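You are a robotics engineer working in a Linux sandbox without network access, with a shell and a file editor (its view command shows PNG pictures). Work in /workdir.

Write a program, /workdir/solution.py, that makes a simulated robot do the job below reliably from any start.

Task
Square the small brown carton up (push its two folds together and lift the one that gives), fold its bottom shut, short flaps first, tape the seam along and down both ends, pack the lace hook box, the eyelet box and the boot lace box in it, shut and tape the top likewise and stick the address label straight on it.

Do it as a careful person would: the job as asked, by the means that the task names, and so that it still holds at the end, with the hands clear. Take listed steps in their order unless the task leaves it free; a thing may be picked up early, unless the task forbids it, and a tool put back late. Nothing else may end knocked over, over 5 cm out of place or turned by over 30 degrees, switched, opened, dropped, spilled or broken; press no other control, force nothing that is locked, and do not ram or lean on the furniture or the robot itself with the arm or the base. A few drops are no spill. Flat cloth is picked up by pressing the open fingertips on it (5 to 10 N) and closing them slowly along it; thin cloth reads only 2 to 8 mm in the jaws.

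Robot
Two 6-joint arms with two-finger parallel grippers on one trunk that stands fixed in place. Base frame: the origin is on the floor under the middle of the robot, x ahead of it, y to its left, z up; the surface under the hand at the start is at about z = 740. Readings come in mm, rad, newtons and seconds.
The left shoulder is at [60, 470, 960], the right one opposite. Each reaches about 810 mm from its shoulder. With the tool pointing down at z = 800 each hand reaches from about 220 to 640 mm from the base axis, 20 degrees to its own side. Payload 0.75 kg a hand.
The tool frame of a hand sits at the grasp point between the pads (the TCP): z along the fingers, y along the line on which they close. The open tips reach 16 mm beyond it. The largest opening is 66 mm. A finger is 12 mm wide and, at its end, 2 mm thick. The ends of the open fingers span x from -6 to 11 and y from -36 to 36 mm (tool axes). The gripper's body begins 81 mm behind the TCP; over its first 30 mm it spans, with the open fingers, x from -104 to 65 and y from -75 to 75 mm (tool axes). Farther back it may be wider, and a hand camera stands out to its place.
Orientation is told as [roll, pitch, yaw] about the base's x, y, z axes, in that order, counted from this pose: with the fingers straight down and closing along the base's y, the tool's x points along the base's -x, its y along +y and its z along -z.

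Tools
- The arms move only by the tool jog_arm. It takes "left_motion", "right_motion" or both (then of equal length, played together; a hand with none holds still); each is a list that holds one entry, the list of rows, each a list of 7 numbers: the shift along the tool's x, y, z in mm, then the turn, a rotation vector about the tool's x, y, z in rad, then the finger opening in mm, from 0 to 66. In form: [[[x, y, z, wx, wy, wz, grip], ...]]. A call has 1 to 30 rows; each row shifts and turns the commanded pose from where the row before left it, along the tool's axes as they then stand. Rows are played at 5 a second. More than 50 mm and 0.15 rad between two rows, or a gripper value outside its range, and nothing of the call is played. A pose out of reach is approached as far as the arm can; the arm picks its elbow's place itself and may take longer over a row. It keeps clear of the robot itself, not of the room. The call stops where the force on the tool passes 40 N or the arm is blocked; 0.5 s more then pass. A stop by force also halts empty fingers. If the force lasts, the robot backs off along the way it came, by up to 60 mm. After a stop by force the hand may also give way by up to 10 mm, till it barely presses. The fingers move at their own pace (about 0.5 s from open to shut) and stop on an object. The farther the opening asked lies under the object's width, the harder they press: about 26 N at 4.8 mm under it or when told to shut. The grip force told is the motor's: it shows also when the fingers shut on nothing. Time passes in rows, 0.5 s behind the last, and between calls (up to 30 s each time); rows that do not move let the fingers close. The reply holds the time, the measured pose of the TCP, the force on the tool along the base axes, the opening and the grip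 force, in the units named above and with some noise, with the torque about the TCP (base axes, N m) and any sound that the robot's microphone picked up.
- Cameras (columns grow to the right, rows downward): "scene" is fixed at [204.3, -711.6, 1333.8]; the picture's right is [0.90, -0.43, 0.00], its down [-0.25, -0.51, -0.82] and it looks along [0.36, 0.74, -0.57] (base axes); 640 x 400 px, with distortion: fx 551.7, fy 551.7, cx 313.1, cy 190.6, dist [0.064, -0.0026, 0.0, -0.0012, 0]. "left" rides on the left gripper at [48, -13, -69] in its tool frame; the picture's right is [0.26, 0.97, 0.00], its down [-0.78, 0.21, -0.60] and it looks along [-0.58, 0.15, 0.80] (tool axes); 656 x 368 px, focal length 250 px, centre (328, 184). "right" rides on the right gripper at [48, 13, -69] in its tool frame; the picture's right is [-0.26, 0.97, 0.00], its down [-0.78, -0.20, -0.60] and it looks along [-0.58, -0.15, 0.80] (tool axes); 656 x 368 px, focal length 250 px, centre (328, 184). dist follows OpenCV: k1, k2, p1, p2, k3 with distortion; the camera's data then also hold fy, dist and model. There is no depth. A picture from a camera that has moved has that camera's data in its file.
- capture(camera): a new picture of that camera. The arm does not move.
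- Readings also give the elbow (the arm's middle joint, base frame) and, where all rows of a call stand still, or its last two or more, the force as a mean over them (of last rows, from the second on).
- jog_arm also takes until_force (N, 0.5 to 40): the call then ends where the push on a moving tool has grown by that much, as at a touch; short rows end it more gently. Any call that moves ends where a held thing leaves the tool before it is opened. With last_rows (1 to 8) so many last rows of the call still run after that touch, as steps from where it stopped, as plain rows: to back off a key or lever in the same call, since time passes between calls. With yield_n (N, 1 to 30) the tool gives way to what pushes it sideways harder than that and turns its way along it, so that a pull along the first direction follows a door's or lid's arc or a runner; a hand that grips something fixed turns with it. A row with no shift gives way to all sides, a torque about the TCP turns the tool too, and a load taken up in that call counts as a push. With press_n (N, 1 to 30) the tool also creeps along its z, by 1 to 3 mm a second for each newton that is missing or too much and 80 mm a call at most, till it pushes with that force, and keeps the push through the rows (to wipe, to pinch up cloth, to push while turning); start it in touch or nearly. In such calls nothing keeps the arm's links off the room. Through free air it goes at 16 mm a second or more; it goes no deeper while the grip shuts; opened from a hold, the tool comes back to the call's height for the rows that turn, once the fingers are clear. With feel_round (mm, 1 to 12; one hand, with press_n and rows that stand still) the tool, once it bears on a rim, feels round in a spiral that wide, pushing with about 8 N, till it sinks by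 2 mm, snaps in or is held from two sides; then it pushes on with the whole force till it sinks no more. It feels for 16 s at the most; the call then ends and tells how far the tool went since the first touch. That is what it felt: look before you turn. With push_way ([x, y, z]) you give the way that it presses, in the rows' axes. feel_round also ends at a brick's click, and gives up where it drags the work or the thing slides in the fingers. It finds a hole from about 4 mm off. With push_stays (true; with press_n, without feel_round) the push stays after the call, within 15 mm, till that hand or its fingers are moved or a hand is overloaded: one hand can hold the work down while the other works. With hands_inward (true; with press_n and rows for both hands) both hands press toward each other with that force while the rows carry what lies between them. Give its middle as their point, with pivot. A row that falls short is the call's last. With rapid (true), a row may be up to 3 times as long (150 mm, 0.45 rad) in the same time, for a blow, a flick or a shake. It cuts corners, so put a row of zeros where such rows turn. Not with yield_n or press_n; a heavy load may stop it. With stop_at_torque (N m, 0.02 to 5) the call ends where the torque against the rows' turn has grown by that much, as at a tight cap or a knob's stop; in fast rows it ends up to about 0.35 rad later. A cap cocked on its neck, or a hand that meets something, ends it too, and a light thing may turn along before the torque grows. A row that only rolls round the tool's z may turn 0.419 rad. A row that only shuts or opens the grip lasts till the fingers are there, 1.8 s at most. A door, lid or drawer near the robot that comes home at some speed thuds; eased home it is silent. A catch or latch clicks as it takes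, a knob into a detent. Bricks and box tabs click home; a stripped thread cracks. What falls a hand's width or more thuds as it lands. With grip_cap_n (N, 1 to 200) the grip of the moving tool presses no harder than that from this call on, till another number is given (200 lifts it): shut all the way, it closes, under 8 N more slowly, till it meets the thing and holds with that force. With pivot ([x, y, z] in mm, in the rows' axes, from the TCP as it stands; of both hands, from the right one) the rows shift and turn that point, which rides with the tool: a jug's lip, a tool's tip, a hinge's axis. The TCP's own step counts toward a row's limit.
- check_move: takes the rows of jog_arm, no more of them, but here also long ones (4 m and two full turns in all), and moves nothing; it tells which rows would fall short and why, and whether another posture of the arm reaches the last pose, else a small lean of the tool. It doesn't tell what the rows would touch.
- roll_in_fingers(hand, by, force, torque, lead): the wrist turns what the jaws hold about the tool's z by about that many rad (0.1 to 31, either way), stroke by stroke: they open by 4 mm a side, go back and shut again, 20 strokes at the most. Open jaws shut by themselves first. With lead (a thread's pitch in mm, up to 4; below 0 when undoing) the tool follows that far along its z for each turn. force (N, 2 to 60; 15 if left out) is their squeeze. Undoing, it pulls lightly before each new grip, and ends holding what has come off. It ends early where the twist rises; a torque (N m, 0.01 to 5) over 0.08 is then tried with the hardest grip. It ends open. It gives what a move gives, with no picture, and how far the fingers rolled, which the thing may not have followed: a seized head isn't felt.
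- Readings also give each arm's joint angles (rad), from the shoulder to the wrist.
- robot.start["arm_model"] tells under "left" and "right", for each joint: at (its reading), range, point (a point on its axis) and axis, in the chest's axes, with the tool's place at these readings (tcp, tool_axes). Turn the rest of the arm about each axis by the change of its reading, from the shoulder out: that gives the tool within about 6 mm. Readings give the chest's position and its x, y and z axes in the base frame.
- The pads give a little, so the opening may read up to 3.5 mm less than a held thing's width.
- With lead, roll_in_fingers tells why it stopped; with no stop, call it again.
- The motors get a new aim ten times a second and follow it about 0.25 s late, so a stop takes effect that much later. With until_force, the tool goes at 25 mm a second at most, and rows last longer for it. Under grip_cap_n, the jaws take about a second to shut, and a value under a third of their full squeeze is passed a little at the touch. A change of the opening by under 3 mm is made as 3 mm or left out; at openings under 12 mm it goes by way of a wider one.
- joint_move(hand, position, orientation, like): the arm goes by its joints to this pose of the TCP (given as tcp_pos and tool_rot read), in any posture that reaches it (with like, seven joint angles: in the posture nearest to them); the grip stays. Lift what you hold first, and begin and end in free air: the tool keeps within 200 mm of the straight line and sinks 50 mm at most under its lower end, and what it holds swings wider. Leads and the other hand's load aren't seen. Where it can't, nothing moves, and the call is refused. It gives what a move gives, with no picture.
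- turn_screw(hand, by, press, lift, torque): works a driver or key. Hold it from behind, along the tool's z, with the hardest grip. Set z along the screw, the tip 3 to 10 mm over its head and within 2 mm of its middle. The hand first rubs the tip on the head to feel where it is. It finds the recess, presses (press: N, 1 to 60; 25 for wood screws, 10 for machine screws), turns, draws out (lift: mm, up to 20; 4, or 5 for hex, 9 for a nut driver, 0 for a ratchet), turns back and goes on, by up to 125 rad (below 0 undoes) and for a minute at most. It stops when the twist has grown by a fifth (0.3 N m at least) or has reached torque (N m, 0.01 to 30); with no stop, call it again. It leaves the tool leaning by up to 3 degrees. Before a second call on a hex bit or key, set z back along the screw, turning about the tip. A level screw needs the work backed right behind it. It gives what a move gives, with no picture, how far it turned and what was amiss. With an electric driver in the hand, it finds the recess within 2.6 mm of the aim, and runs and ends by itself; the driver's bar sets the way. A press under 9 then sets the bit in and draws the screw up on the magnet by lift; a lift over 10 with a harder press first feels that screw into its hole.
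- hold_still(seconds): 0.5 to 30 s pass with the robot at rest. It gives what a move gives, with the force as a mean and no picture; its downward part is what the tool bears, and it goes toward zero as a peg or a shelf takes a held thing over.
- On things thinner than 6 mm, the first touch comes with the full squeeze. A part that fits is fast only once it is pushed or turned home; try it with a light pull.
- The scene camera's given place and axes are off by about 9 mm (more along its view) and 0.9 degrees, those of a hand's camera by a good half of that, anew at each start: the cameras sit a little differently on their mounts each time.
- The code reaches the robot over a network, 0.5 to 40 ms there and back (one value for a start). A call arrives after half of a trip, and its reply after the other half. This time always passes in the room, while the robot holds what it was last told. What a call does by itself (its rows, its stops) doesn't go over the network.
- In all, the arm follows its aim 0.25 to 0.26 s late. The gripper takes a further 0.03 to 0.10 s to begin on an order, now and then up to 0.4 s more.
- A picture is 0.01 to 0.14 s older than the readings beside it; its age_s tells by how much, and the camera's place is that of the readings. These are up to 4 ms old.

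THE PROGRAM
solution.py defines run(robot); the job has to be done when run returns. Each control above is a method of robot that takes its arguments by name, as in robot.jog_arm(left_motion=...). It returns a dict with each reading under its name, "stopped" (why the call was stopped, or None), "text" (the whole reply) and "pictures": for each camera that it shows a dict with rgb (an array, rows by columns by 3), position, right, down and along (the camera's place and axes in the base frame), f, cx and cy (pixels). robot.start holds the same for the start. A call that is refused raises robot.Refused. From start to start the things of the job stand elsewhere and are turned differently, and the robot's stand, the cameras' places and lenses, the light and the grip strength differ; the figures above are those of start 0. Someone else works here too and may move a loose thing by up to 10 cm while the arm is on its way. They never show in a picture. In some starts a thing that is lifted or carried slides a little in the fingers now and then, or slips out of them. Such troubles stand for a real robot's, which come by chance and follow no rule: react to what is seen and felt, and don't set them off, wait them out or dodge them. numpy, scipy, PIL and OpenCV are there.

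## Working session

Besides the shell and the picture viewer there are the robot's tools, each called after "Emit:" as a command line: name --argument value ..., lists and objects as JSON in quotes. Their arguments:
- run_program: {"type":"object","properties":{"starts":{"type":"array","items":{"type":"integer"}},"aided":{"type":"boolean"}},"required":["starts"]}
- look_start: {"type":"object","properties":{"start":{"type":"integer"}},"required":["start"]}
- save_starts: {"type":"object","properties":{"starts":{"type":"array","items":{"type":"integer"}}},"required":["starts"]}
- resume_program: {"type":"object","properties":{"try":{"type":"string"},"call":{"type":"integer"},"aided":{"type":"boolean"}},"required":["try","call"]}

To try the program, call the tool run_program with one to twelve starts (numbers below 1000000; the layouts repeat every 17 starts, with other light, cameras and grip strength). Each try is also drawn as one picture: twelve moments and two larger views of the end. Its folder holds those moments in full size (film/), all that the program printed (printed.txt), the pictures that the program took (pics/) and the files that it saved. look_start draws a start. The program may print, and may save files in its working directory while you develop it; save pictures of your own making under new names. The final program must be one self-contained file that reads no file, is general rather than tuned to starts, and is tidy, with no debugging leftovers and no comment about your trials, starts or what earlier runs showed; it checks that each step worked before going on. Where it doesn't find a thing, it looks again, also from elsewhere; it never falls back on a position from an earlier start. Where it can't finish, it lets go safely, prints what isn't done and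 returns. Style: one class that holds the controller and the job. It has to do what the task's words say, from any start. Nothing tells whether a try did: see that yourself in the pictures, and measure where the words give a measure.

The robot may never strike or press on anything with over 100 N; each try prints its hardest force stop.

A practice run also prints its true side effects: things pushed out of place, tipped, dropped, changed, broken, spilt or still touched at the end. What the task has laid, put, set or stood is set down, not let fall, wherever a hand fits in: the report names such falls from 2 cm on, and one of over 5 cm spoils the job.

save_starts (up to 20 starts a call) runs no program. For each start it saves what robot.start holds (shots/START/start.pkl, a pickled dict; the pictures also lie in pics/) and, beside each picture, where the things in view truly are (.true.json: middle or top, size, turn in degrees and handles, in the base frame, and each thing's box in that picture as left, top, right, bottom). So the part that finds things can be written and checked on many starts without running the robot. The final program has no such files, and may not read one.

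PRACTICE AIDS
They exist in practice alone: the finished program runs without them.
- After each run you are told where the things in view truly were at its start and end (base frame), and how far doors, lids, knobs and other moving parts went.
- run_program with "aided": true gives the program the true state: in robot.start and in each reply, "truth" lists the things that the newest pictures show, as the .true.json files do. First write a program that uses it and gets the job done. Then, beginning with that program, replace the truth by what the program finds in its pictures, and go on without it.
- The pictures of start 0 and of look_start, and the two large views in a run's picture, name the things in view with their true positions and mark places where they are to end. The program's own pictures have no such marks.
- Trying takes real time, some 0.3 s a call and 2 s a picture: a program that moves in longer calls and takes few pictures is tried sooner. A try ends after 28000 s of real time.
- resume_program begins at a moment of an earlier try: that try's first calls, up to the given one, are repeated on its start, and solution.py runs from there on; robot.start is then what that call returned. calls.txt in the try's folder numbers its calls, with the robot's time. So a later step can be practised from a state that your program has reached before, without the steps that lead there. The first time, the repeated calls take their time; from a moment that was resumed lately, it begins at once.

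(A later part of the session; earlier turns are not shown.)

```bash
cd /workdir; ls; wc -l src/*.py; cat dev/j3.py; cat dev/lg.sh; cat dev/rg.sh; grep TROUBLE runs/097_*/log.txt | cut -c1-200
```

```text
dev
pics
runs
shots
solution.py
src
start0
tmp
   341 src/10_head.py
   364 src/20_motion.py
   213 src/30_vision.py
   134 src/40_survey.py
   289 src/50_square.py
   432 src/60_shut.py
   214 src/70_pack.py
    61 src/80_job.py
     4 src/90_run.py
  2052 total
STOP = os.environ.get('X', None) or open('/workdir/tmp/stop').read().strip()
NAMES = 'survey room square stand short crease1 shift1 tape1 turn shift2 pack0 pack1 pack2 crease2 tape2 label'.split()
def steps(s): return [(n, f) for n, (_, f) in zip(NAMES, s.steps())]
def key(r): return '%.1f_%.0f_%.0f' % (r['time'], r['left_tcp_pos'][0] * 10, r['right_tcp_pos'][1] * 10)
def job(s):
    S = steps(s); names = [n for n, _ in S]; first = 0
    if s.robot.start['time'] > 1:
        f = min(glob.glob('/workdir/tmp/ck/*.pkl'), key=lambda f: np.abs(np.array(os.path.basename(f).split('_')[:3], float) - np.array(key(s.robot.start).split('_'), float)) @ [1, 1, 1] - os.path.getmtime(f) * 1e-7)
        s.load(f); first = names.index(f[:-4].split('_')[-1]) + 1; s.log('LOADED', f)
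    for name, fn in S[first:]:
        def step():
            s.stage = name; s.log('=====', name)
            try: fn()
            except Exception as e:
                s.log("TROUBLE", name, e if isinstance(e, RuntimeError) else repr(e) + traceback.format_exc()[-300:], '@' + '>'.join(f.name for f in traceback.extract_tb(e.__traceback__)[1:6] if f.name not in ('follow', 'play'))); s.dump(); raise
        if not s.attempt(name, step): s.log('GAVE UP', name); break
        s.wait(0.5); s.save('/workdir/tmp/ck/' + key(s.reply) + '_' + name); s.dump()
        if name == STOP: break
#!/bin/bash
# condensed log of a run: lg.sh RUN [from-pattern] [to-pattern]
f=$(ls -d /workdir/runs/$1*|head -1)/log.txt
awk -v a="${2:-.}" -v b="${3:-ZZZ}" '$0~a{p=1} p{print} p&&$0~b{exit}' $f | grep -v -E "\.settle|SAVED|LOADED|^ |^$" | sed -E 's/ +/ /g; s/\[ /[/g; s/\. / /g; s/\.\]/]/g; s/ \]/]/g; s/tilt 0 //; s/ 0\.0s$//; s/ [0-9]+s\]/]/; s/'"'"'//g' | cut -c1-${W:-230}
#!/bin/bash
# rg.sh RUN_startN from to : log lines between two call numbers, left hand left out
awk -F'[][ ]' -v a=$2 -v b=$3 '$2>=a && $2<=b' /workdir/runs/$1/log.txt | grep -v "SAVED" | grep -v "${NO:-settle}" | sed -E 's/ +/ /g; s/\. / /g; s/L tip[^R]*R tip/R/; s/tilt 90 W.*//; s/\[ /[/g; s/ \]/]/g' | cut -c1-${W:-210}
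runs/097_start170/log.txt:[323 726s] TROUBLE tape1 the tape did not stick @shut_and_tape>start_tape>touch_wall>roll_on_wall
runs/097_start170/log.txt:[465 998s] TROUBLE turn there is no free place for the carton @turn_over>free_spot
runs/097_start170/log.txt:[512 1161s] TROUBLE shift2 the move was stopped (stopped in row 8 (right hand): the force on the tool passed its limit at 42 N (the readings are from after the stop); the com
runs/097_start170/log.txt:[605 1318s] TROUBLE pack0 the move was stopped (stopped in row 5 (right hand): the force on the tool passed its limit at 40 N (the readings are from after the stop); the comm
runs/097_start170/log.txt:[650 1410s] TROUBLE pack0 the fingers missed the lace hook box @pack>pick
runs/097_start170/log.txt:[694 1501s] TROUBLE pack0 the move was stopped (stopped in row 9 (right hand): the force on the tool passed its limit at 40 N (the readings are from after the stop); the comm
runs/097_start170/log.txt:[897 1867s] TROUBLE crease2 the fingers missed the short flap @crease_short_flaps>crease_short_flap
runs/097_start170/log.txt:[928 1934s] TROUBLE crease2 the move was stopped (stopped in row 5 (right hand): the force on the tool passed its limit at 40 N (the readings are from after the stop); the co
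runs/097_start170/log.txt:[956 1997s] TROUBLE crease2 the move was stopped (stopped in row 1 (right hand): the force on the tool passed its limit at 44 N (the readings are from after the stop); the co
runs/097_start170/log.txt:[984 2060s] TROUBLE crease2 the move was stopped (stopped in row 2 (right hand): the force on the tool passed its limit at 40 N (the readings are from after the stop); the co
runs/097_start171/log.txt:[494 1038s] TROUBLE pack2 the fingers missed the boot lace box @pack>pass_on>pick
runs/097_start174/log.txt:[331 714s] TROUBLE tape1 the move was stopped (out of reach) @shut_and_tape>finish_tape>roll_on_wall>press_on>roll
runs/097_start174/log.txt:[460 943s] TROUBLE tape1 the tape does not run along the seam and down both ends in one piece @shut_and_tape
runs/097_start174/log.txt:[590 1178s] TROUBLE turn there is no free place for the carton @turn_over>free_spot
runs/097_start174/log.txt:[624 1270s] TROUBLE turn there is no free place for the carton @turn_over>free_spot
runs/097_start174/log.txt:[643 1335s] TROUBLE turn there is no free place for the carton @turn_over>free_spot
runs/097_start175/log.txt:[456 948s] TROUBLE pack1 the fingers missed the eyelet box @pack>pick
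runs/097_start175/log.txt:[480 1007s] TROUBLE pack1 there is no room for the right hand @pack>pick>reach_for>prepare
runs/097_start175/log.txt:[503 1060s] TROUBLE pack1 there is no place to pass the eyelet box on @pack>pass_on>passing_place
runs/097_start175/log.txt:[526 1109s] TROUBLE pack1 there is no place to pass the eyelet box on @pack>pass_on>passing_place
runs/097_start177/log.txt:[661 1384s] TROUBLE crease2 the fingers missed the short flap @crease_short_flaps>crease_short_flap
runs/097_start177/log.txt:[695 1460s] TROUBLE crease2 the move was stopped (stopped in row 2 (right hand): the force on the tool passed its limit at 53 N (the readings are from after the stop); the co
runs/097_start177/log.txt:[725 1525s] TROUBLE crease2 the move was stopped (stopped in row 5 (right hand): the force on the tool passed its limit at 40 N (the readings are from after the stop); the co
runs/097_start177/log.txt:[757 1593s] TROUBLE crease2 the move was stopped (stopped in row 2 (right hand): the force on the tool passed its limit at 52 N (the readings are from after the stop); the co
runs/097_start180/log.txt:[532 1076s] TROUBLE crease2 the fingers missed the short flap @crease_short_flaps>crease_short_flap
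runs/097_start180/log.txt:[585 1207s] TROUBLE crease2 the move was stopped (stopped in row 1 (right hand): the force on the tool passed its limit at 41 N (the readings are from after the stop); the co
runs/097_start180/log.txt:[659 1383s] TROUBLE tape2 the move was stopped (stopped in row 9 (left hand): the force on the tool passed its limit at 40 N (the readings are from after the stop); the comma
runs/097_start180/log.txt:[703 1482s] TROUBLE tape2 the move was stopped (stopped in row 9 (left hand): the force on the tool passed its limit at 40 N (the readings are from after the stop); the comma
runs/097_start180/log.txt:[735 1552s] TROUBLE tape2 the move was stopped (stopped in row 9 (left hand): the force on the tool passed its limit at 40 N (the readings are from after the stop); the comma
runs/097_start180/log.txt:[767 1622s] TROUBLE tape2 the move was stopped (stopped in row 9 (left hand): the force on the tool passed its limit at 40 N (the readings are from after the stop); the comma
runs/097_start181/log.txt:[370 833s] TROUBLE tape1 the move was stopped (stopped in row 7 (right hand): the held thing left the tool; the commanded pose is now the measured one) @shut_and_tape>fetch_g
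runs/097_start181/log.txt:[473 1016s] TROUBLE tape1 the move was stopped (out of reach) @shut_and_tape>return_gun>move
runs/097_start181/log.txt:[625 1314s] TROUBLE pack1 the move was stopped (stopped in row 5 (left hand): the held thing left the tool; the commanded pose is now the measured one) @pack>pass_on>pick>nud
runs/097_start181/log.txt:[658 1375s] TROUBLE pack1 the move was stopped (stopped in row 5 (left hand): the held thing left the tool; the commanded pose is now the measured one) @pack>pass_on>pick>nud
runs/097_start181/log.txt:[894 1820s] TROUBLE tape2 the move was stopped (out of reach) @shut_and_tape>return_gun
runs/097_start181/log.txt:[929 1900s] TROUBLE tape2 KeyError('tape gun')e gun', 'right', dip=70, distance=330)
runs/097_start181/log.txt:[988 2012s] TROUBLE tape2 the tape gun was not found @shut_and_tape>inspect>refresh>find
runs/097_start181/log.txt:[1044 2119s] TROUBLE tape2 the tape gun was not found @shut_and_tape>inspect>refresh>find
runs/097_start182/log.txt:[397 828s] TROUBLE turn there is no free place for the carton @turn_over>free_spot
runs/097_start182/log.txt:[692 1394s] TROUBLE tape2 the long flaps are not held shut @shut_and_tape>shut_long_flaps
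runs/097_start182/log.txt:[742 1500s] TROUBLE tape2 the move was stopped (stopped in row 3 (left hand): the force on the tool passed its limit at 40 N (the readings are from after the stop) (hand on t
runs/097_start182/log.txt:[786 1588s] TROUBLE tape2 the long flaps are not held shut @shut_and_tape>shut_long_flaps
runs/097_start183/log.txt:[448 937s] TROUBLE pack0 the fingers missed the lace hook box @pack>pick
runs/097_start183/log.txt:[471 981s] TROUBLE pack0 there is no room for the right hand @pack>pick>reach_for>prepare
runs/097_start184/log.txt:[528 1120s] TROUBLE crease2 the fingers missed the short flap @crease_short_flaps>crease_short_flap
runs/097_start184/log.txt:[602 1315s] TROUBLE tape2 the move was stopped (stopped in row 9 (left hand): the force on the tool passed its limit at 40 N (the readings are from after the stop); the comma
runs/097_start184/log.txt:[635 1396s] TROUBLE tape2 the move was stopped (stopped in row 9 (left hand): the force on the tool passed its limit at 40 N (the readings are from after the stop); the comma
runs/097_start184/log.txt:[685 1512s] TROUBLE tape2 the move was stopped (stopped in row 9 (left hand): the force on the tool passed its limit at 40 N (the readings are from after the stop); the comma
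runs/097_start184/log.txt:[720 1593s] TROUBLE tape2 the move was stopped (stopped in row 9 (left hand): the force on the tool passed its limit at 40 N (the readings are from after the stop); the comma
runs/097_start186/log.txt:[430 870s] TROUBLE pack0 there is no place to pass the lace hook box on @pack>pass_on>passing_place
runs/097_start186/log.txt:[469 942s] TROUBLE pack0 there is no place to pass the lace hook box on @pack>pass_on>passing_place
runs/097_start186/log.txt:[490 978s] TROUBLE pack0 there is no place to pass the lace hook box on @pack>pass_on>passing_place
runs/097_start186/log.txt:[511 1015s] TROUBLE pack0 there is no place to pass the lace hook box on @pack>pass_on>passing_place
```

```bash
cd /workdir; cat src/60_shut.py
```

```text
    # ---------------------------------------------------------------------------------------------------- flaps

    def by_carton(self, along, across, up=0):
        """A point by the standing carton: from the middle of its upper creases toward its far end, left and up."""
        carton = self.things['carton']
        x, y, yaw, corner = carton.at[:4]
        return np.r_[x, y, carton.rim + up] + along * level(yaw) + across * level(yaw + corner)

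    def on_flap(self, flap, angle, radius, axes, aside=0, gap=0):
        """The pose with the fingertips on the outside of a flap (right, far, left, near) that is folded this far."""
        inward = level(self.things['carton'].at[2] + 90 + 90 * flap)
        crease = self.by_carton(*((0, -SHORT), (LONG, 0), (0, SHORT), (-LONG, 0))[flap], -CARD * (flap % 2))
        face = blend(-inward, Z, angle)
        gap += CARD + 5 * abs(axes[:, 0] @ face)
        return tip_at(crease + aside * np.cross(inward, Z) + radius * blend(Z, inward, angle) + gap * face, axes)

    def pushing(self, flap, angle, dips, roll, aside=0, gap=0):
        """The pose of a hand that folds a flap from behind; it dips more steeply as the flap goes down."""
        axes = pointing(self.things['carton'].at[2] + 90 + 90 * flap, np.interp(angle, (0, 90), dips), roll)
        return self.on_flap(flap, angle, np.interp(angle, (0, 90), ((57, 52, 48, 52)[flap], 47)), axes, aside, gap)

    def face_flaps(self, pushers, opening):
        """Bring each hand behind its flap; gives for each its pose as a function of the flap's angle."""
        poses = {}
        for hand, (flap, aside, *choices) in pushers.items():
            first = min(self.things['carton'].at[4 + flap], 0)

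            def way(dips, roll):
                behind = self.pushing(flap, first, dips, roll, aside, 30)
                return [shifted(behind, 40 * Z), behind] + [self.pushing(flap, a, dips, roll, aside) for a in (0, 50, 100)]

            dips, roll = self.prepare(hand, ((choice, way(*choice)) for choice in product(*choices)), ['carton'], opening)
            poses[hand] = partial(self.pushing, flap, dips=dips, roll=roll, aside=aside)
        self.move(**{hand: poses[hand](min(self.things['carton'].at[4 + pushers[hand][0]], 0), gap=12) for hand in poses})
        self.settle(*poses)
        return poses

    def fold_both(self, poses, left, right):
        """Fold two flaps at once, each from one angle to another; one that is right down is also pressed on."""
        count = int(max(np.ptp(left), np.ptp(right)) / 5) + 2
        self.play(**{hand: [(*poses[hand](a), -np.interp(a, (98, 100), (0, 7)) * Z) for a in np.linspace(*span, count)]
                     for hand, span in (('left', left), ('right', right))})

    def start_short_flaps(self):
        """Fold both short flaps in at once, since one hand alone would only push the empty carton away."""
        poses = self.face_flaps(SHORT_PUSHERS, 40)
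        self.fold_both(poses, (0, 95), (0, 95))
        self.wait(3)
        self.fold_both(poses, (95, 35), (95, 35))
        self.things['carton'].at[[5, 7]] = 50
        for hand in SIDE:
            self.withdraw(hand, 70)
            self.park(hand)
        self.inspect('carton', 'right', 'left')
        if min(self.things['carton'].at[[5, 7]]) < 20:
            raise RuntimeError('a short flap still stands')

    def crease_short_flap(self, flap):
        """Fold a short flap in and squeeze it toward its wall, so far that it springs back only to level."""
        carton = self.things['carton']

        def pose(side, opening, inside, up, lean):
            axes = turn((flap - 2) * lean * level(carton.at[2] + 90)) @ pointing(carton.at[2] + 90 * side, 83)
            leading = FINGERTIP + (2 - flap) * side * opening / 2 * Y
            return tip_at(self.by_carton((2 - flap) * (LONG - inside), 20 * side, up - CARD), axes, leading)

        ways = ((side, [pose(side, *station) for station in [(12, -42, 95, 30), *CREASING]]) for side in (1, -1))
        side = self.prepare('right', ways, ['carton'], 12)
        self.move(right=pose(side, *CREASING[0]))
        self.settle('right')
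        for station in CREASING[1:]:
            self.arm['right'].grip = float(station[0])
            self.move(5, right=pose(side, *station))
        self.fingers('right', 19)
        squeeze = self.wait(15)['right_grasp_force']
        self.fingers('right', 66)
        self.nudge('right', 40 * Z, 6)
        self.nudge('right', 90 * Z)
        if squeeze < 0.7:
            raise RuntimeError('the fingers missed the short flap')
        carton.at[4 + flap] = 90

    def crease_short_flaps(self):
        for flap, hands in ((1, ['right']), (3, SIDE)):
            self.crease_short_flap(flap)
            self.inspect('carton', *hands)

    def holding(self, along, across, up, heading, force=0):
        """The pose of the open left fingertips on the shut long flaps."""
        axes = pointing(self.things['carton'].at[2] - 90 + heading, 35)
        return (*tip_at(self.by_carton(along, across, up), axes, FINGERTIP + 5 * X), -force * Z)

    def shut_long_flaps(self):
        """Fold the long flaps down, and leave the left hand on them with a fingertip on each."""
        carton = self.things['carton']
        poses = self.face_flaps(LONG_PUSHERS, 50)
        lead = 'left' if carton.at[6] > 30 > carton.at[4] else 'right'
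        first = 35 if max(carton.at[[4, 6]]) < 30 else 10
        self.fold_both(poses, (0, first), (0, first))
        if max(np.linalg.norm(self.miss(hand)) for hand in SIDE) > 19:
            self.fold_both(poses, (first, -10), (first, -10))
            self.caught = True
            raise RuntimeError('a long flap catches on a short one')
        for leading, following in (((first, 70), (first, 20)), ((70, 100), (20, 15)), ((100, 100), (15, 98))):
            self.fold_both(poses, **{lead: leading, other(lead): following})
        self.arm['left'].grip = 66.0
        self.move(8, left=self.holding(-45, 14, 0, -22))
        self.move(5, left=self.holding(*ON_SEAM))
        self.move(5, 4, left=self.holding(*ON_SEAM, 20))
        carton.at[4:8] = 90
        self.withdraw('right', 100)
        views = [self.peek('right', self.by_carton(0, 0, -40), carton.at[2] + 45, 45, 330), self.snap('scene')]
        before = self.by_carton(0, 0)
        seen = self.recognise('carton', views, carton.at)
        carton.at[5:8] = 90
        if not seen or self.flaps_open() or abs((self.by_carton(0, 0) - before) @ level(carton.at[2] + 90)) > 28:
            raise RuntimeError('the long flaps are not held shut')

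    # --------------------------------------------------------------------------------------------------- taping

    def place_of(self, name):
        at = self.things[name].at
        return np.r_[at[:2], at[3]], yawed(at[2])

    def take_up(self, hand, name, grip, weight=0):
        """Note that the hand now holds a thing; grip is the tool's pose in the thing's axes."""
        arm = self.arm[hand]
        arm.held, arm.grasp = (name, self.things.pop(name)), grip
        thing = arm.held[1]
        points = (dots((thing.bulk or thing.shape)(np.zeros(4))) - grip[0]) @ grip[1]
        points = points[np.linalg.norm(points, axis=1) > 30]
        arm.spheres = np.c_[points, np.full(len(points), 3)][::len(points) // 150 + 1]
        arm.loads = [((GUN_ROLL - grip[0]) @ grip[1], weight * Z)]

    def put_down(self, hand):
        """Note that the hand holds its thing no longer; gives the thing."""
        arm = self.arm[hand]
        (name, thing), arm.held = arm.held, None
        arm.spheres, arm.loads, arm.tip = np.zeros((0, 4)), [], FINGERTIP
        self.things[name] = thing
        return thing

    @staticmethod
    def tipping_gun(at):
        """The poses in which the hand rolls the gun from its side to upright, just above the place where it lies."""
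        point, axes = absolute((np.r_[at[:2], at[3]], yawed(at[2])), GUN_GRASP)
        body, poses = (np.vstack(GUN_BODY) - GUN_GRIP) @ GUN_GRASP[1], []
        for angle in range(0, 91, 5):
            rolled = axes @ yawed(angle)
            poses.append((np.r_[point[:2], TABLE + 27 + 0.35 * angle - (body @ rolled[2]).min()], rolled))
        return poses

    def gun_way(self, back):
        """How the right hand comes down on the lying gun, goes on till its body pushes the handle's end, and lifts it."""
        place, offsets = self.place_of('tape gun'), ([-back, 0, 75], [-8, 0, 12], [-4, 0, 0], [18, 0, 0])
        lifting = [shifted(pose, 10 * place[1][:, 0]) for pose in self.tipping_gun(self.things['tape gun'].at)]
        return [absolute(place, (GUN_GRIP + off, pointing(0, 35))) for off in offsets] + lifting

    def fetch_gun(self):
        """Take the gun so that the handle's end comes to bear under the gripper's body when it is lifted."""
        arm = self.arm['right']
        _, near, astride, pushed, lifted, *tipping = self.reach_for('right', 'tape gun', self.gun_way, [(24,), (14,), (6,)], 54)
        self.move(right=near)
        self.settle('right')
        self.move(5, right=astride)
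        self.move(5, right=pushed)
        ahead = self.place_of('tape gun')[1][:, 0]
        self.nudge('right', (self.miss('right') @ ahead - 7.5) * ahead, 3)
        self.settle('right', within=1)
        if not 16 < self.fingers('right', 0) < 28:
            raise RuntimeError("the fingers missed the gun's handle")
        if self.gun_home is None:
            self.gun_home = self.things['tape gun'].at
        self.take_up('right', 'tape gun', GUN_GRASP, GUN_WEIGHT)
        arm.tip, self.aside = (GUN_ROLLER - GUN_GRIP) @ arm.grasp[1], -3
        self.move(8, right=lifted)
        self.play(right=tipping)

    def rolling(self, along, up, pitch, load=0, press=0):
        """The pose that has the gun's roller at this place on the seam's line, with the gun's nose down by pitch.

        Load 1 is a firm push toward the far end, press a force downward; the hand turns against the twist that
        they give the gun in the fingers.
        """
        yaw, lever = self.things['carton'].at[2], spin(1, np.radians(pitch)) @ UPRIGHT @ (GUN_ROLLER - GUN_GRIP)
        twist = GUN_TWIST * (load + press / GUN_PUSH * lever[0] / lever[2])
        axes = yawed(yaw) @ spin(1, np.radians(pitch - twist)) @ UPRIGHT @ GUN_GRASP[1]
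        roller = self.by_carton(along, self.aside, CARD + up)
        return roller - yawed(yaw) @ lever, axes, GUN_PUSH * load * level(yaw) - press * Z

    def far_way(self, pitch, up):
        """The gun's way from behind the carton up its far wall and onto the top."""
        stations = (WALL + 28, 10, 64), (WALL + 12, up, pitch), (WALL, -9, pitch - 6, -1), (WALL + 4, 26, pitch - 6)
        return [self.rolling(*station)[:2] for station in stations]

    def near_way(self, pitch):
        """The gun's way along the top, down the near wall and away."""
        stations = ((82, 12, 63), (-88, 12, pitch + 3), (-WALL - 8, 16, pitch), (-WALL - 8, -20, pitch),
                    (-WALL, -52, pitch, 1), (-WALL - 12, -45, 48), (-WALL - 12, 45, 48))
        return [self.rolling(*station)[:2] for station in stations]

    def roll(self, *stations, step=6):
        for station in stations:
            self.move(step, 3, right=self.rolling(*station))

    def press_on(self, lifted, pressed, least, most):
        """Roll to the station pressed(load), ever more firmly, till tape is heard to pay out; gives that load, or 0.

        The gun may have shifted in the fingers, so the roller is also lifted and tried to either side of its aim.
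        """
        rips, middle = self.heard.count('rip'), self.aside
        for load, aside in dict.fromkeys((min(max(load, least), most), aside) for load, aside in PRESSINGS):
            before = self.aside
            try:
                if before != middle + aside:
                    self.roll(lifted)
                    if self.heard.count('rip') == rips:
                        self.aside = middle + aside
                        self.roll(lifted)
                self.roll(pressed(load))
            except Unreachable:
                self.aside = before
            if self.heard.count('rip') > rips:
                self.aside += 6 * np.sign(self.aside - middle)
                return load
        self.aside = middle
        return 0

    def roll_on_top(self, along, pitch):
        self.press_on((along, 20, pitch), lambda load: (along, 12, pitch, 0, 12 * load), 0.9, 1.1)

    def roll_on_wall(self, end, up, pitch, least):
        """Roll to this height on the far (1) or near (-1) wall; gives the load under which the tape stuck."""
        load = self.press_on((end * WALL, up, pitch), lambda load: (end * WALL, up, pitch, -end * load), least, 1.5)
        if not load:
            raise RuntimeError('the tape did not stick')
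        return load

    def touch_wall(self, end, up, pitch):
        """Stick the tape to a wall; gives a load under which it goes on sticking."""
        load = max(self.roll_on_wall(end, up, pitch, 0.45) + 0.15, 0.9)
        self.roll((end * WALL, up, pitch, -end * load))
        return load

    def sight_gun(self):
        """See from the scene camera how far the roller stands beside the seam, and aim off by that much."""
        carton, (point, axes) = self.things['carton'], self.pose('right')
        left = level(carton.at[2] + 90)

        def gun(aside, swing):
            turned = axes @ GUN_GRASP[1].T @ spin(1, np.radians(swing))
            return point + aside * left - turned @ GUN_GRIP, turned

        def shape(at):
            return placed(carton.shape(carton.at), np.r_[at[:2], 0], np.eye(3)) + placed(GUN_OUTLINE, *gun(*at[2:]))

        both = Record(shape=shape, colours=('card', 'amber', 'red', 'cloth'), spread=(6, 6, 4, 4), least=-np.inf)
        at, support = self.measure([self.snap('scene')], both, np.zeros(4))
        origin, turned = gun(*at[2:])
        off = (origin + turned @ GUN_ROLLER - self.by_carton(0, 0) - np.r_[at[:2], 0]) @ left
        if support > 0.5:
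            if abs(off - self.aside) > 28 + 8 * self.retries:
                raise RuntimeError('the gun has turned in the fingers')
            self.aside -= off

    def start_tape(self):
        """Roll the tape up the far wall and onto the top."""
        carton = self.things['carton']
        ways = ((far, self.far_way(*far) + self.near_way(near)) for far in FAR_STARTS for near in NEAR_PITCHES)
        pitch, up = self.prepare('right', ways, ['carton', 'left'], enough=8)
        self.move(12, right=self.rolling(WALL + 12, up, pitch))
        self.settle('right')
        self.sight_gun()
        self.roll((WALL + 12, up, pitch))
        self.heard = ''
        load = self.touch_wall(1, up, pitch)
        self.aside += 6
        self.roll_on_wall(1, -9, pitch - 6, load)
        along = level(carton.at[2])
        carton.at[:2] += along[:2] * np.clip(self.miss('right') @ along, -15, 0)
        self.roll((WALL + 4, -9, pitch - 6), (WALL + 4, 26, pitch - 6), (84, 26, pitch - 6), step=8)
        self.roll_on_top(84, pitch - 6)
        if self.miss('right')[2] < -13:
            raise RuntimeError('the roller did not get onto the top')

    def round_near_edge(self, pitch):
        """Take the roller over the top's near edge; it stays high if the carton has been drawn along."""
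        carton = self.things['carton']
        for _ in range(3):
            self.roll((-WALL - 8, 14, pitch))
            free = min(self.miss('right')[2], 9)
            self.roll((-WALL - 8, -6, pitch))
            if self.miss('right')[2] < max(9, free + 5):
                return self.roll((-WALL - 6, -20, pitch))
            self.roll((-WALL - 8, 12, pitch))
            carton.at[:2] -= 12 * level(carton.at[2])[:2]
        raise RuntimeError('the roller did not get past the edge')

    def finish_tape(self):
        """With the left hand moved aside, roll the tape along the seam and down the near wall, and cut it there."""
        for station in ((-54, 2, 14, -25), (-45, 65, 20, -18), (0, 55, 20, 0)):
            self.move(12, left=self.holding(*station))
        self.move(6, left=self.holding(*BY_SEAM, 13))
        ways = ((pitch, self.near_way(pitch)) for pitch in NEAR_PITCHES)
        pitch = self.choose('right', ways, ['carton', 'left'], enough=6).choice or NEAR_PITCHES[-1]
        for along in (40, -3, -45, -88):
            self.roll_on_top(along, np.interp(along, (-88, -20, 82), (pitch + 3, 52, 63)))
        self.roll((-92, 16, pitch + 1))
        self.move(6, 3, left=self.holding(*BY_SEAM, 20))
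        self.round_near_edge(pitch)
        load = self.touch_wall(-1, -22, pitch)
        self.torn = 'snap' in self.heard
        load = self.roll_on_wall(-1, -52, pitch, load)
        for tipped in (50, 58, 66):
            if self.heard.rfind('rip') > self.heard.rfind('snap'):
                self.roll((-WALL, -52, tipped, load), step=5)
        self.roll((-WALL - 12, -45, 48), (-WALL - 12, 45, 48), step=12)
        self.move(6, left=self.holding(0, 55, 12, 0))
        self.withdraw('left')

    def return_gun(self):
        """Lay the gun down where it was first taken from.

        It is rolled onto its side only just above the table, since it swings down then if it has slid in the fingers.
        """
        at = self.gun_home
        rest = absolute((np.r_[at[:2], at[3]], yawed(at[2])), GUN_GRASP)
        way = self.tipping_gun(at)[::-1]
        self.travel('right', self.choose('right', [(None, way)], ['table']).start)
        self.play(right=way)
        self.set_down('right', rest, 24)
        self.put_down('right').at, self.gun_home = at, None
        self.fingers('right', 54)
        self.move(10, right=shifted(rest, yawed(at[2]) @ [-8, 0, 12]))
        self.move(right=shifted(rest, yawed(at[2]) @ [-10, 0, 85]))

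    def taped(self):
        """Whether the flaps are shut and tape shows along the seam and down the ends, wherever a camera faces them."""
        views = self.inspect('carton', 'right', 'left', dip=35)
        yaw = self.things['carton'].at[2]
        stations = [(along, CARD, Z) for along in range(-90, 91, 45)]
        stations += [(end * (LONG + CARD), -down, end * level(yaw)) for end in (1, -1) for down in (10, 28)]
        for along, up, normal in stations:
            points, contrasts = np.array([self.by_carton(along, across, up) for across in (-8, 8, -52, -44, 44, 52)]), []
            for view in views:
                lens = self.lens(view)
                pixels = self.project(view, lens, points).T[::-1]
                if unit(lens[0] - points[0]) @ normal > 0.4 and map_coordinates(view.bright, pixels, order=1).min() > 35:
                    amber = map_coordinates(cv2.blur(view.chroma[..., 0] - view.chroma[..., 1], (3, 3)), pixels, order=1)
                    contrasts.append(amber[:2].min() - np.median(amber[2:]))
            if max(contrasts, default=1) < 0.15:
                return False
        return not self.flaps_open()

    def flaps_open(self):
        return min(self.things['carton'].at[[4, 6]]) < 66

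    def shut_and_tape(self):
        """Shut the flaps on top and tape them, as far as that is still to do."""
        if self.flaps_open() or self.torn or not self.taped():
            self.inspect('tape gun', 'right', dip=70, distance=330)
            if self.caught:
                self.crease_short_flaps()
                self.caught = False
            self.shut_long_flaps()
            self.fetch_gun()
            self.start_tape()
            self.finish_tape()
            self.return_gun()
            self.park('left')
            if self.torn or not self.taped():
                raise RuntimeError('the tape does not run along the seam and down both ends in one piece')
        elif self.gun_home is not None:
            self.inspect('tape gun', 'right', dip=70, distance=330)
            self.fetch_gun()
            self.return_gun()

    # ---------------------------------------------------------------------------------------------- turning over

    def clamping(self, hand, spot, roll, part, lift, gap=0, force=0):
        """The pose of a hand on its long wall, when this part of the carton's half turn to the spot is done."""
        at = self.things['carton'].at
        yaw = at[2] + (spot[2] - at[2]) * part - 12 * np.sin(np.pi * part)
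        inward = level(yaw + 90 * SIDE[hand])
        turned = turn(180 * part * level(yaw - 90))
        low = (brick((-LONG - CARD, 0, -FLAP - 36), (LONG + CARD, 0, 68.5)) @ (turned @ yawed(yaw)).T)[:, 2].min()
        middle = np.r_[at[:2] + (spot[:2] - at[:2]) * part, TABLE - low + lift]
        wall, dip = middle - inward * (SHORT + CARD + gap), 10 - 0.22 * lift
        if hand == 'left':
            return (*tip_at(wall, pointing(yaw - 90, dip, roll), FINGERTIP - 5 * X), force * inward)
        up = turn(roll * inward) @ turned[:, 2]
        axes = frame(blend(inward, -up, dip * (1 - 2 * part)), up)
        return (*tip_at(wall - inward * 5 * abs(axes[:, 0] @ inward), axes), force * inward)

    def turning_ways(self, spot, part=1):
        """For each hand, its opening and the ways in which it could do this part of the half turn."""
        def way(hand, roll):
            pose = partial(self.clamping, hand, spot, roll)
            turning = [pose(t, 22) for t in np.linspace(0, part, int(8 * part) + 1)]
            return [shifted(pose(0, 0, 25), 60 * Z), pose(0, 0, 25), *turning] + [pose(1, 0, 20)] * (part == 1)

        return [(hand, opening, [(roll, way(hand, roll)) for roll in rolls])
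                for hand, opening, rolls in (('right', 56, CLAMP_ROLLS), ('left', 0, [0]))]

    def turn_over(self):
        """Clamp the carton between both hands and turn it end over end; the shut left fingers are its pivot."""
        if self.things['carton'].shape is upturned_carton:
            spot = self.free_spot((*self.things['carton'].at[:2], TURNED_YAW), upright_carton, self.turning_ways)
            pose = {hand: partial(self.clamping, hand, spot, self.prepare(hand, ways, ['carton'], opening))
                    for hand, opening, ways in self.turning_ways(spot)}

            def both(*where):
                return {hand: pose[hand](*where) for hand in SIDE}

            self.move(**both(0, 0, 25))
            self.settle(*SIDE)
            self.move(8, **both(0, 0, 1))
            self.move(8, 4, **both(0, 0, 0, 18))
            self.move(5, **both(0, 22, 0, 18))
            self.play(**{hand: [pose[hand](t, 22, 0, 18) for t in np.linspace(0, 1, 46)] for hand in SIDE})
            lowering, clear = [(both(1, lift, 0, 18), both(1, lift)) for lift in (12, 7, 3, -1)], both(1, 0, 20)
            self.stands(upright_carton, spot, TABLE + CARD + 2 * HIGH - 1)
            for clamped, loose in lowering:
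                self.move(4, **clamped)
                if max(self.miss(hand)[2] for hand in SIDE) > 9:
                    break
            self.move(4, 3, **loose)
            self.move(10, **clear)
            for hand in SIDE:
                self.nudge(hand, 130 * Z)
        self.inspect('carton', 'right', 'left')
```

```bash
cd /workdir; cat src/70_pack.py; cat src/80_job.py
```

```text
    # -------------------------------------------------------------------------------------------------- packing

    def grasp_of(self, name, heading, dip, beyond, depth):
        """The tool's pose in a box's own axes, for a grasp across its width and this far beyond its middle."""
        return level(heading) * beyond + Z * (GOODS[name][1][2] - depth), pointing(heading, dip)

    def picking_way(self, name, *grasp):
        pose = absolute(self.place_of(name), self.grasp_of(name, *grasp))
        return [shifted(pose, 15 * Z - 80 * pose[1][:, 2]), shifted(pose, 25 * Z), pose]

    def pick(self, hand, name, grasps):
        """Lift one of the goods with the best of these grasps."""
        _, over, grasp = self.reach_for(hand, name, partial(self.picking_way, name), grasps, 66)
        self.move(**{hand: over})
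        self.settle(hand)
        self.move(8, **{hand: grasp})
        self.settle(hand)
        if not -6 < self.fingers(hand, 0) - GOODS[name][1][1] < 3:
            raise RuntimeError(f'the fingers missed the {name}')
        self.take_up(hand, name, relative(self.place_of(name), grasp))
        self.nudge(hand, 70 * Z, 15)

    def packing_grasps(self, name):
        return [(heading, *STOWAGE[name].grasp, -4) for heading in (0, 180)]

    def fitting(self, hand, name, grasps, enough):
        """Those of the grasps for which the hand has this much room."""
        return [grasp for grasp in grasps if self.choose(
            hand, [(None, self.picking_way(name, *grasp))], (name, *SIDE), 66, enough).room >= enough]

    def passing_place(self, name):
        """A free place that both hands reach, and the left hand's grasps that fit it.

        It is on the table or the board if that can be, else on top of another of the goods.
        """
        (middle, axes), spots = self.place_of('board'), []
        for x, y, yaw in PASSING_SPOTS:
            on_board = (np.abs(([x, y, 0] - middle) @ axes) < np.divide(BOARD, 2) - 22)[:2].all()
            spots.append(((x, y, yaw, TABLE + BOARD[2] * on_board), 'board' if on_board else name))
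        spots += [(self.things[base].at + [0, 0, 0, GOODS[base][1][2]], base) for base in GOODS
                  if base != name and base in self.things]
        for enough in (9, 4, 0):
            grasps = self.fitting('left', name, PASSING_GRASPS, enough)
            for at, base in spots if grasps else []:
                at = np.array(at, float)
                with self.supposing(name, at):
                    if (self.leeway(self.things[name].shape(at), name, base) > 2 * enough
                            and self.fitting('right', name, self.packing_grasps(name), enough + 4)
                            and self.fitting('left', name, grasps, enough)):
                        return at, self.fitting('left', name, grasps, enough)
        raise RuntimeError(f'there is no place to pass the {name} on')

    def lay_down(self, hand, at):
        """Set the box in the hand down at this place and let go of it."""
        rest = absolute((np.r_[at[:2], at[3]], yawed(at[2])), self.arm[hand].grasp)
        self.prepare(hand, [(None, [shifted(rest, 70 * Z), shifted(rest, 20 * Z)])])
        self.set_down(hand, rest)
        self.put_down(hand).at = at
        self.fingers(hand, 66)
        self.nudge(hand, 90 * Z)

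    def pass_on(self, name):
        """With the left hand, put one of the goods down where the right hand can take it."""
        at, grasps = self.passing_place(name)
        self.pick('left', name, grasps)
        self.lay_down('left', at)
        self.park('left')

    def pack(self, name):
        """Set one of the goods in the carton; it leans outward on the way, so that the hand clears the flaps."""
        carton, stow, (_, width, height) = self.things['carton'], STOWAGE[name], GOODS[name][1]
        self.inspect('carton', 'right', dip=65)
        if not self.fitting('right', name, self.packing_grasps(name), 6):
            self.pass_on(name)
        self.pick('right', name, self.packing_grasps(name))
        grasp = self.arm['right'].grasp
        ahead = bearing(grasp[1][:, 2])

        def pose(side, share, z, lean=0):
            axes = turn(lean * level(carton.at[2] + 90)) @ yawed(carton.at[2] + 90 * side - ahead)
            middle = np.r_[self.by_carton(stow.along * share, stow.across * side * (share + 1) / 2)[:2], z + height / 2]
            return absolute((middle - axes[:, 2] * height / 2, axes), grasp)

        def way(side):
            floor = carton.rim - stow.depth
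            return [pose(side, 0.3, carton.rim + FLAP + 25), pose(side, 0.3, carton.rim + 25),
                    pose(side, 1, max(floor + 14, carton.rim - 35), stow.lean), pose(side, 1, floor + 3, stow.lean)]

        over, mouth, inside, rest = way(self.prepare('right', ((side, way(side)) for side in (1, -1)), ['carton', 'table']))
        self.settle('right')
        self.move(15, right=mouth)
        self.move(10, right=inside)
        self.settle('right')
        self.move(5, right=rest)
        thing = self.put_down('right')
        thing.at = np.r_[self.by_carton(stow.along, stow.across)[:2], carton.at[2] + 90, carton.rim - stow.depth]
        self.fingers('right', width + 10)
        for station in (inside, mouth, over):
            self.move(12, right=station)
        self.check_packed(name)

    def check_packed(self, name):
        """See the box in the carton, or else that it lies nowhere outside."""
        thing, carton = self.things[name], self.things['carton']
        views = [self.peek('right', self.by_carton(0, 0, -60), carton.at[2], 85, 300)]
        if self.share(views, thing.colours, thing.shape(self.measure(views, thing, thing.at)[0])) < 0.4:
            thing.at[3] = TABLE
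            with suppress(RuntimeError):
                self.find(name, self.overview('right'), 'right')
            if np.linalg.norm(thing.at[:2] - carton.at[:2]) > LONG:
                raise RuntimeError(f'the {name} is not in the carton')
        del self.things[name]

    # ------------------------------------------------------------------------------------------------ labelling

    def label_grasp(self, heading, dip, roll):
        """The tool's pose in the label's axes: aslant on the end that overhangs the feeder, jaws above each other."""
        inset = 13 + 3 * self.retries
        return tip_at(np.array([inset - LABEL[0] / 2, -22 * np.sign(heading), 0]), pointing(heading, dip, roll))

    def label_way(self, *grasp):
        place, pose = self.place_of('label'), self.label_grasp(*grasp)
        back = -40 * level(grasp[0])
        return [absolute(place, shifted(pose, off)) for off in (back + 60 * Z, back, 0, [-15, 0, 15], [-50, 0, 60])]

    def on_top(self, end, pose, along=0, up=0):
        """A pose that is told in the axes of a label in the middle of the carton's top, pointing to this end."""
        axes = yawed(self.things['carton'].at[2] + end)
        return absolute((self.by_carton(0, 0, CARD + up) + axes @ [along, -6, 0], axes), pose)

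    def dabbing(self, end, along, across, up, heading, dip):
        return self.on_top(end, tip_at(np.array([along, across, up]), pointing(heading, dip), FINGERTIP + 5 * X))

    def fetch_label(self):
        """Draw the label off its feeder, with the hand and grasp that have most room there and on the carton."""
        plans = []
        for hand, end in (('left', 180), ('right', 0)):
            for grasp in LABEL_GRASPS:
                laying = [self.on_top(end, self.label_grasp(*grasp), *at) for at in ((16, 115), (0, 9))]
                room = min(self.choose(hand, [(None, self.label_way(*grasp))], ('label', *SIDE), 30).room,
                           self.choose(hand, [(None, laying)], ('carton', *SIDE), 10).room)
                plans.append((min(room, 12), -len(plans), hand, end, grasp))
        _, _, hand, end, grasp = max(plans)
        self.things['label'].spread = 12, 12, 8, 6
        _, before, at, loose, clear = self.reach_for(hand, 'label', self.label_way, [grasp], 30)
        self.move(**{hand: before})
        self.settle(hand)
        self.move(8, **{hand: at})
        self.settle(hand)
        self.fingers(hand, 0)
        self.label_hold = hand, end, self.label_grasp(*grasp)
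        self.move(5, **{hand: loose})
        self.move(8, **{hand: clear})
        with suppress(RuntimeError):
            for _ in range(3):
                self.nudge(hand, 30 * Z, 15)

    def lay_label(self, hand, end, held):
        """Lay the label on the top, and have the other hand press it before letting go."""
        hanging = (dots([brick((-50, -38, -80), (57, 38, 0))]) - held[0]) @ held[1]
        self.arm[hand].spheres = np.c_[hanging, np.full(len(hanging), 3)]
        self.prepare(hand, [(None, [self.on_top(end, held, 16, 115)])])
        self.arm[hand].spheres = np.zeros((0, 4))
        self.settle(hand)
        for along, up in ((16, 75), (16, 60), (8, 40), (2, 20), (0, 9)):
            self.move(5, **{hand: self.on_top(end, held, along, up)})
        helper = other(hand)
        self.dab(helper, end, 12, 16, self.face_label(helper, end, [(12, 16)]))
        self.fingers(hand, 10)
        self.label_hold, self.label_laid = None, True
        self.nudge(hand, -42 * unit(self.aim(hand)[1][:, 2] * [1, 1, 0]), 3)
        self.nudge(helper, 15 * Z, 5)
        for side in SIDE:
            self.withdraw(side)
            self.park(side)

    def stick_label(self):
        """Stick the label on the carton's top and press it down all over, as far as that is still to do."""
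        if not self.label_laid:
            if not self.label_hold:
                self.fetch_label()
            self.lay_label(*self.label_hold)
        spots = list(product((20, 0, -20), (-16, 6, 28)))
        stance = self.face_label('right', 0, spots)
        for along, across in spots:
            self.move(8, right=self.dabbing(0, along, across, 14, *stance))
            self.dab('right', 0, along, across, stance)
        self.nudge('right', 15 * Z, 5)
        self.withdraw('right')
        self.check_label()

    def check_label(self):
        """See that the label lies straight on the carton's top."""
        carton = self.things['carton']
        carton.colours = 'card', 'amber', 'white'
        views = self.inspect('carton', 'right', dip=70, distance=300)
        middle = self.by_carton(0, 0, CARD)
        self.label_laid = self.recognise('label', views, (*middle[:2], carton.at[2], middle[2]))
        if not self.label_laid:
            raise RuntimeError('the label is not on the carton')
        if abs(wrap(self.things['label'].at[2] - carton.at[2], 180)) > 10:
            print('The label sticks askew.')

    def face_label(self, hand, end, spots):
        """Bring the open fingers over the label; gives the heading and dip in which they reach these spots on it."""
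        stances = product((end + 90, end + 70) if hand == 'right' else (-90, -110, -125), (60, 50, 40, 35))
        ways = ((stance, [self.dabbing(end, *spots[0], 60, *stance)] + [self.dabbing(end, *at, 0, *stance) for at in spots])
                for stance in stances)
        return self.prepare(hand, ways, ['carton'], 56)

    def dab(self, hand, end, along, across, stance):
        self.move(8, **{hand: self.dabbing(end, along, across, 3, *stance)})
        self.move(4, 3, **{hand: (*self.dabbing(end, along, across, 0, *stance), -14 * Z)})

    # -------------------------------------------------------------------------------------------------- the job

    def steps(self):
        return [('finding the things', self.survey),
                ('making room', self.push_board),
                ('squaring the carton up', self.square_up),
                ('standing the carton on its top flaps', self.stand_up),
                ('folding the short bottom flaps', self.start_short_flaps),
                ('creasing the short bottom flaps', self.crease_short_flaps),
                ('placing the carton for taping', partial(self.shift_carton, BOTTOM_SPOT)),
                ('shutting and taping the bottom', self.shut_and_tape),
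                ('turning the carton over', self.turn_over),
                ('placing the carton for packing', partial(self.shift_carton, TOP_SPOT)),
                *((f'packing the {name}', partial(self.pack, name)) for name in GOODS),
                ('folding the short top flaps', self.crease_short_flaps),
                ('shutting and taping the top', self.shut_and_tape),
                ('sticking the label on', self.stick_label)]

    def let_go(self, hand):
        """Put back what the hand holds, or else open it where it is, and take it out of the way."""
        arm = self.arm[hand]
        if arm.held and self.width(hand) < 12:
            self.put_down(hand)
        if not arm.held and self.width(hand) > 1:
            self.fingers(hand, min(66, self.width(hand) + 12))
        with suppress(RuntimeError):
            self.withdraw(hand)
        if arm.held:
            name, thing = arm.held
            self.return_gun() if name == 'tape gun' else self.lay_down(hand, thing.at)
        self.park(hand)

    def recover(self):
        """After a step has failed: free both hands, see how the carton now stands, and put it right."""
        for hand in ('right', 'left') * 2:
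            with suppress(Exception):
                self.let_go(hand)
        if 'carton' in self.things:
            with suppress(Exception):
                self.inspect('carton', 'right', 'left')
        if self.spot is not None and not (self.label_hold or self.arm['right'].held or self.arm['left'].held):
            for wall in (3, 0, 2, 1):
                with suppress(Exception):
                    self.push_back(wall)

    def attempt(self, title, step):
        for self.retries in range(4):
            try:
                step()
                return True
            except Exception as trouble:
                print(f'Trouble in {title}: {trouble}.')
                self.recover()
        return False

    def work(self):
        steps = self.steps()
        while steps and self.attempt(*steps[0]):
            steps.pop(0)
        print('Not done: ' + '; '.join(title for title, _ in steps) + '.' if steps else 'The carton is packed and labelled.')
```

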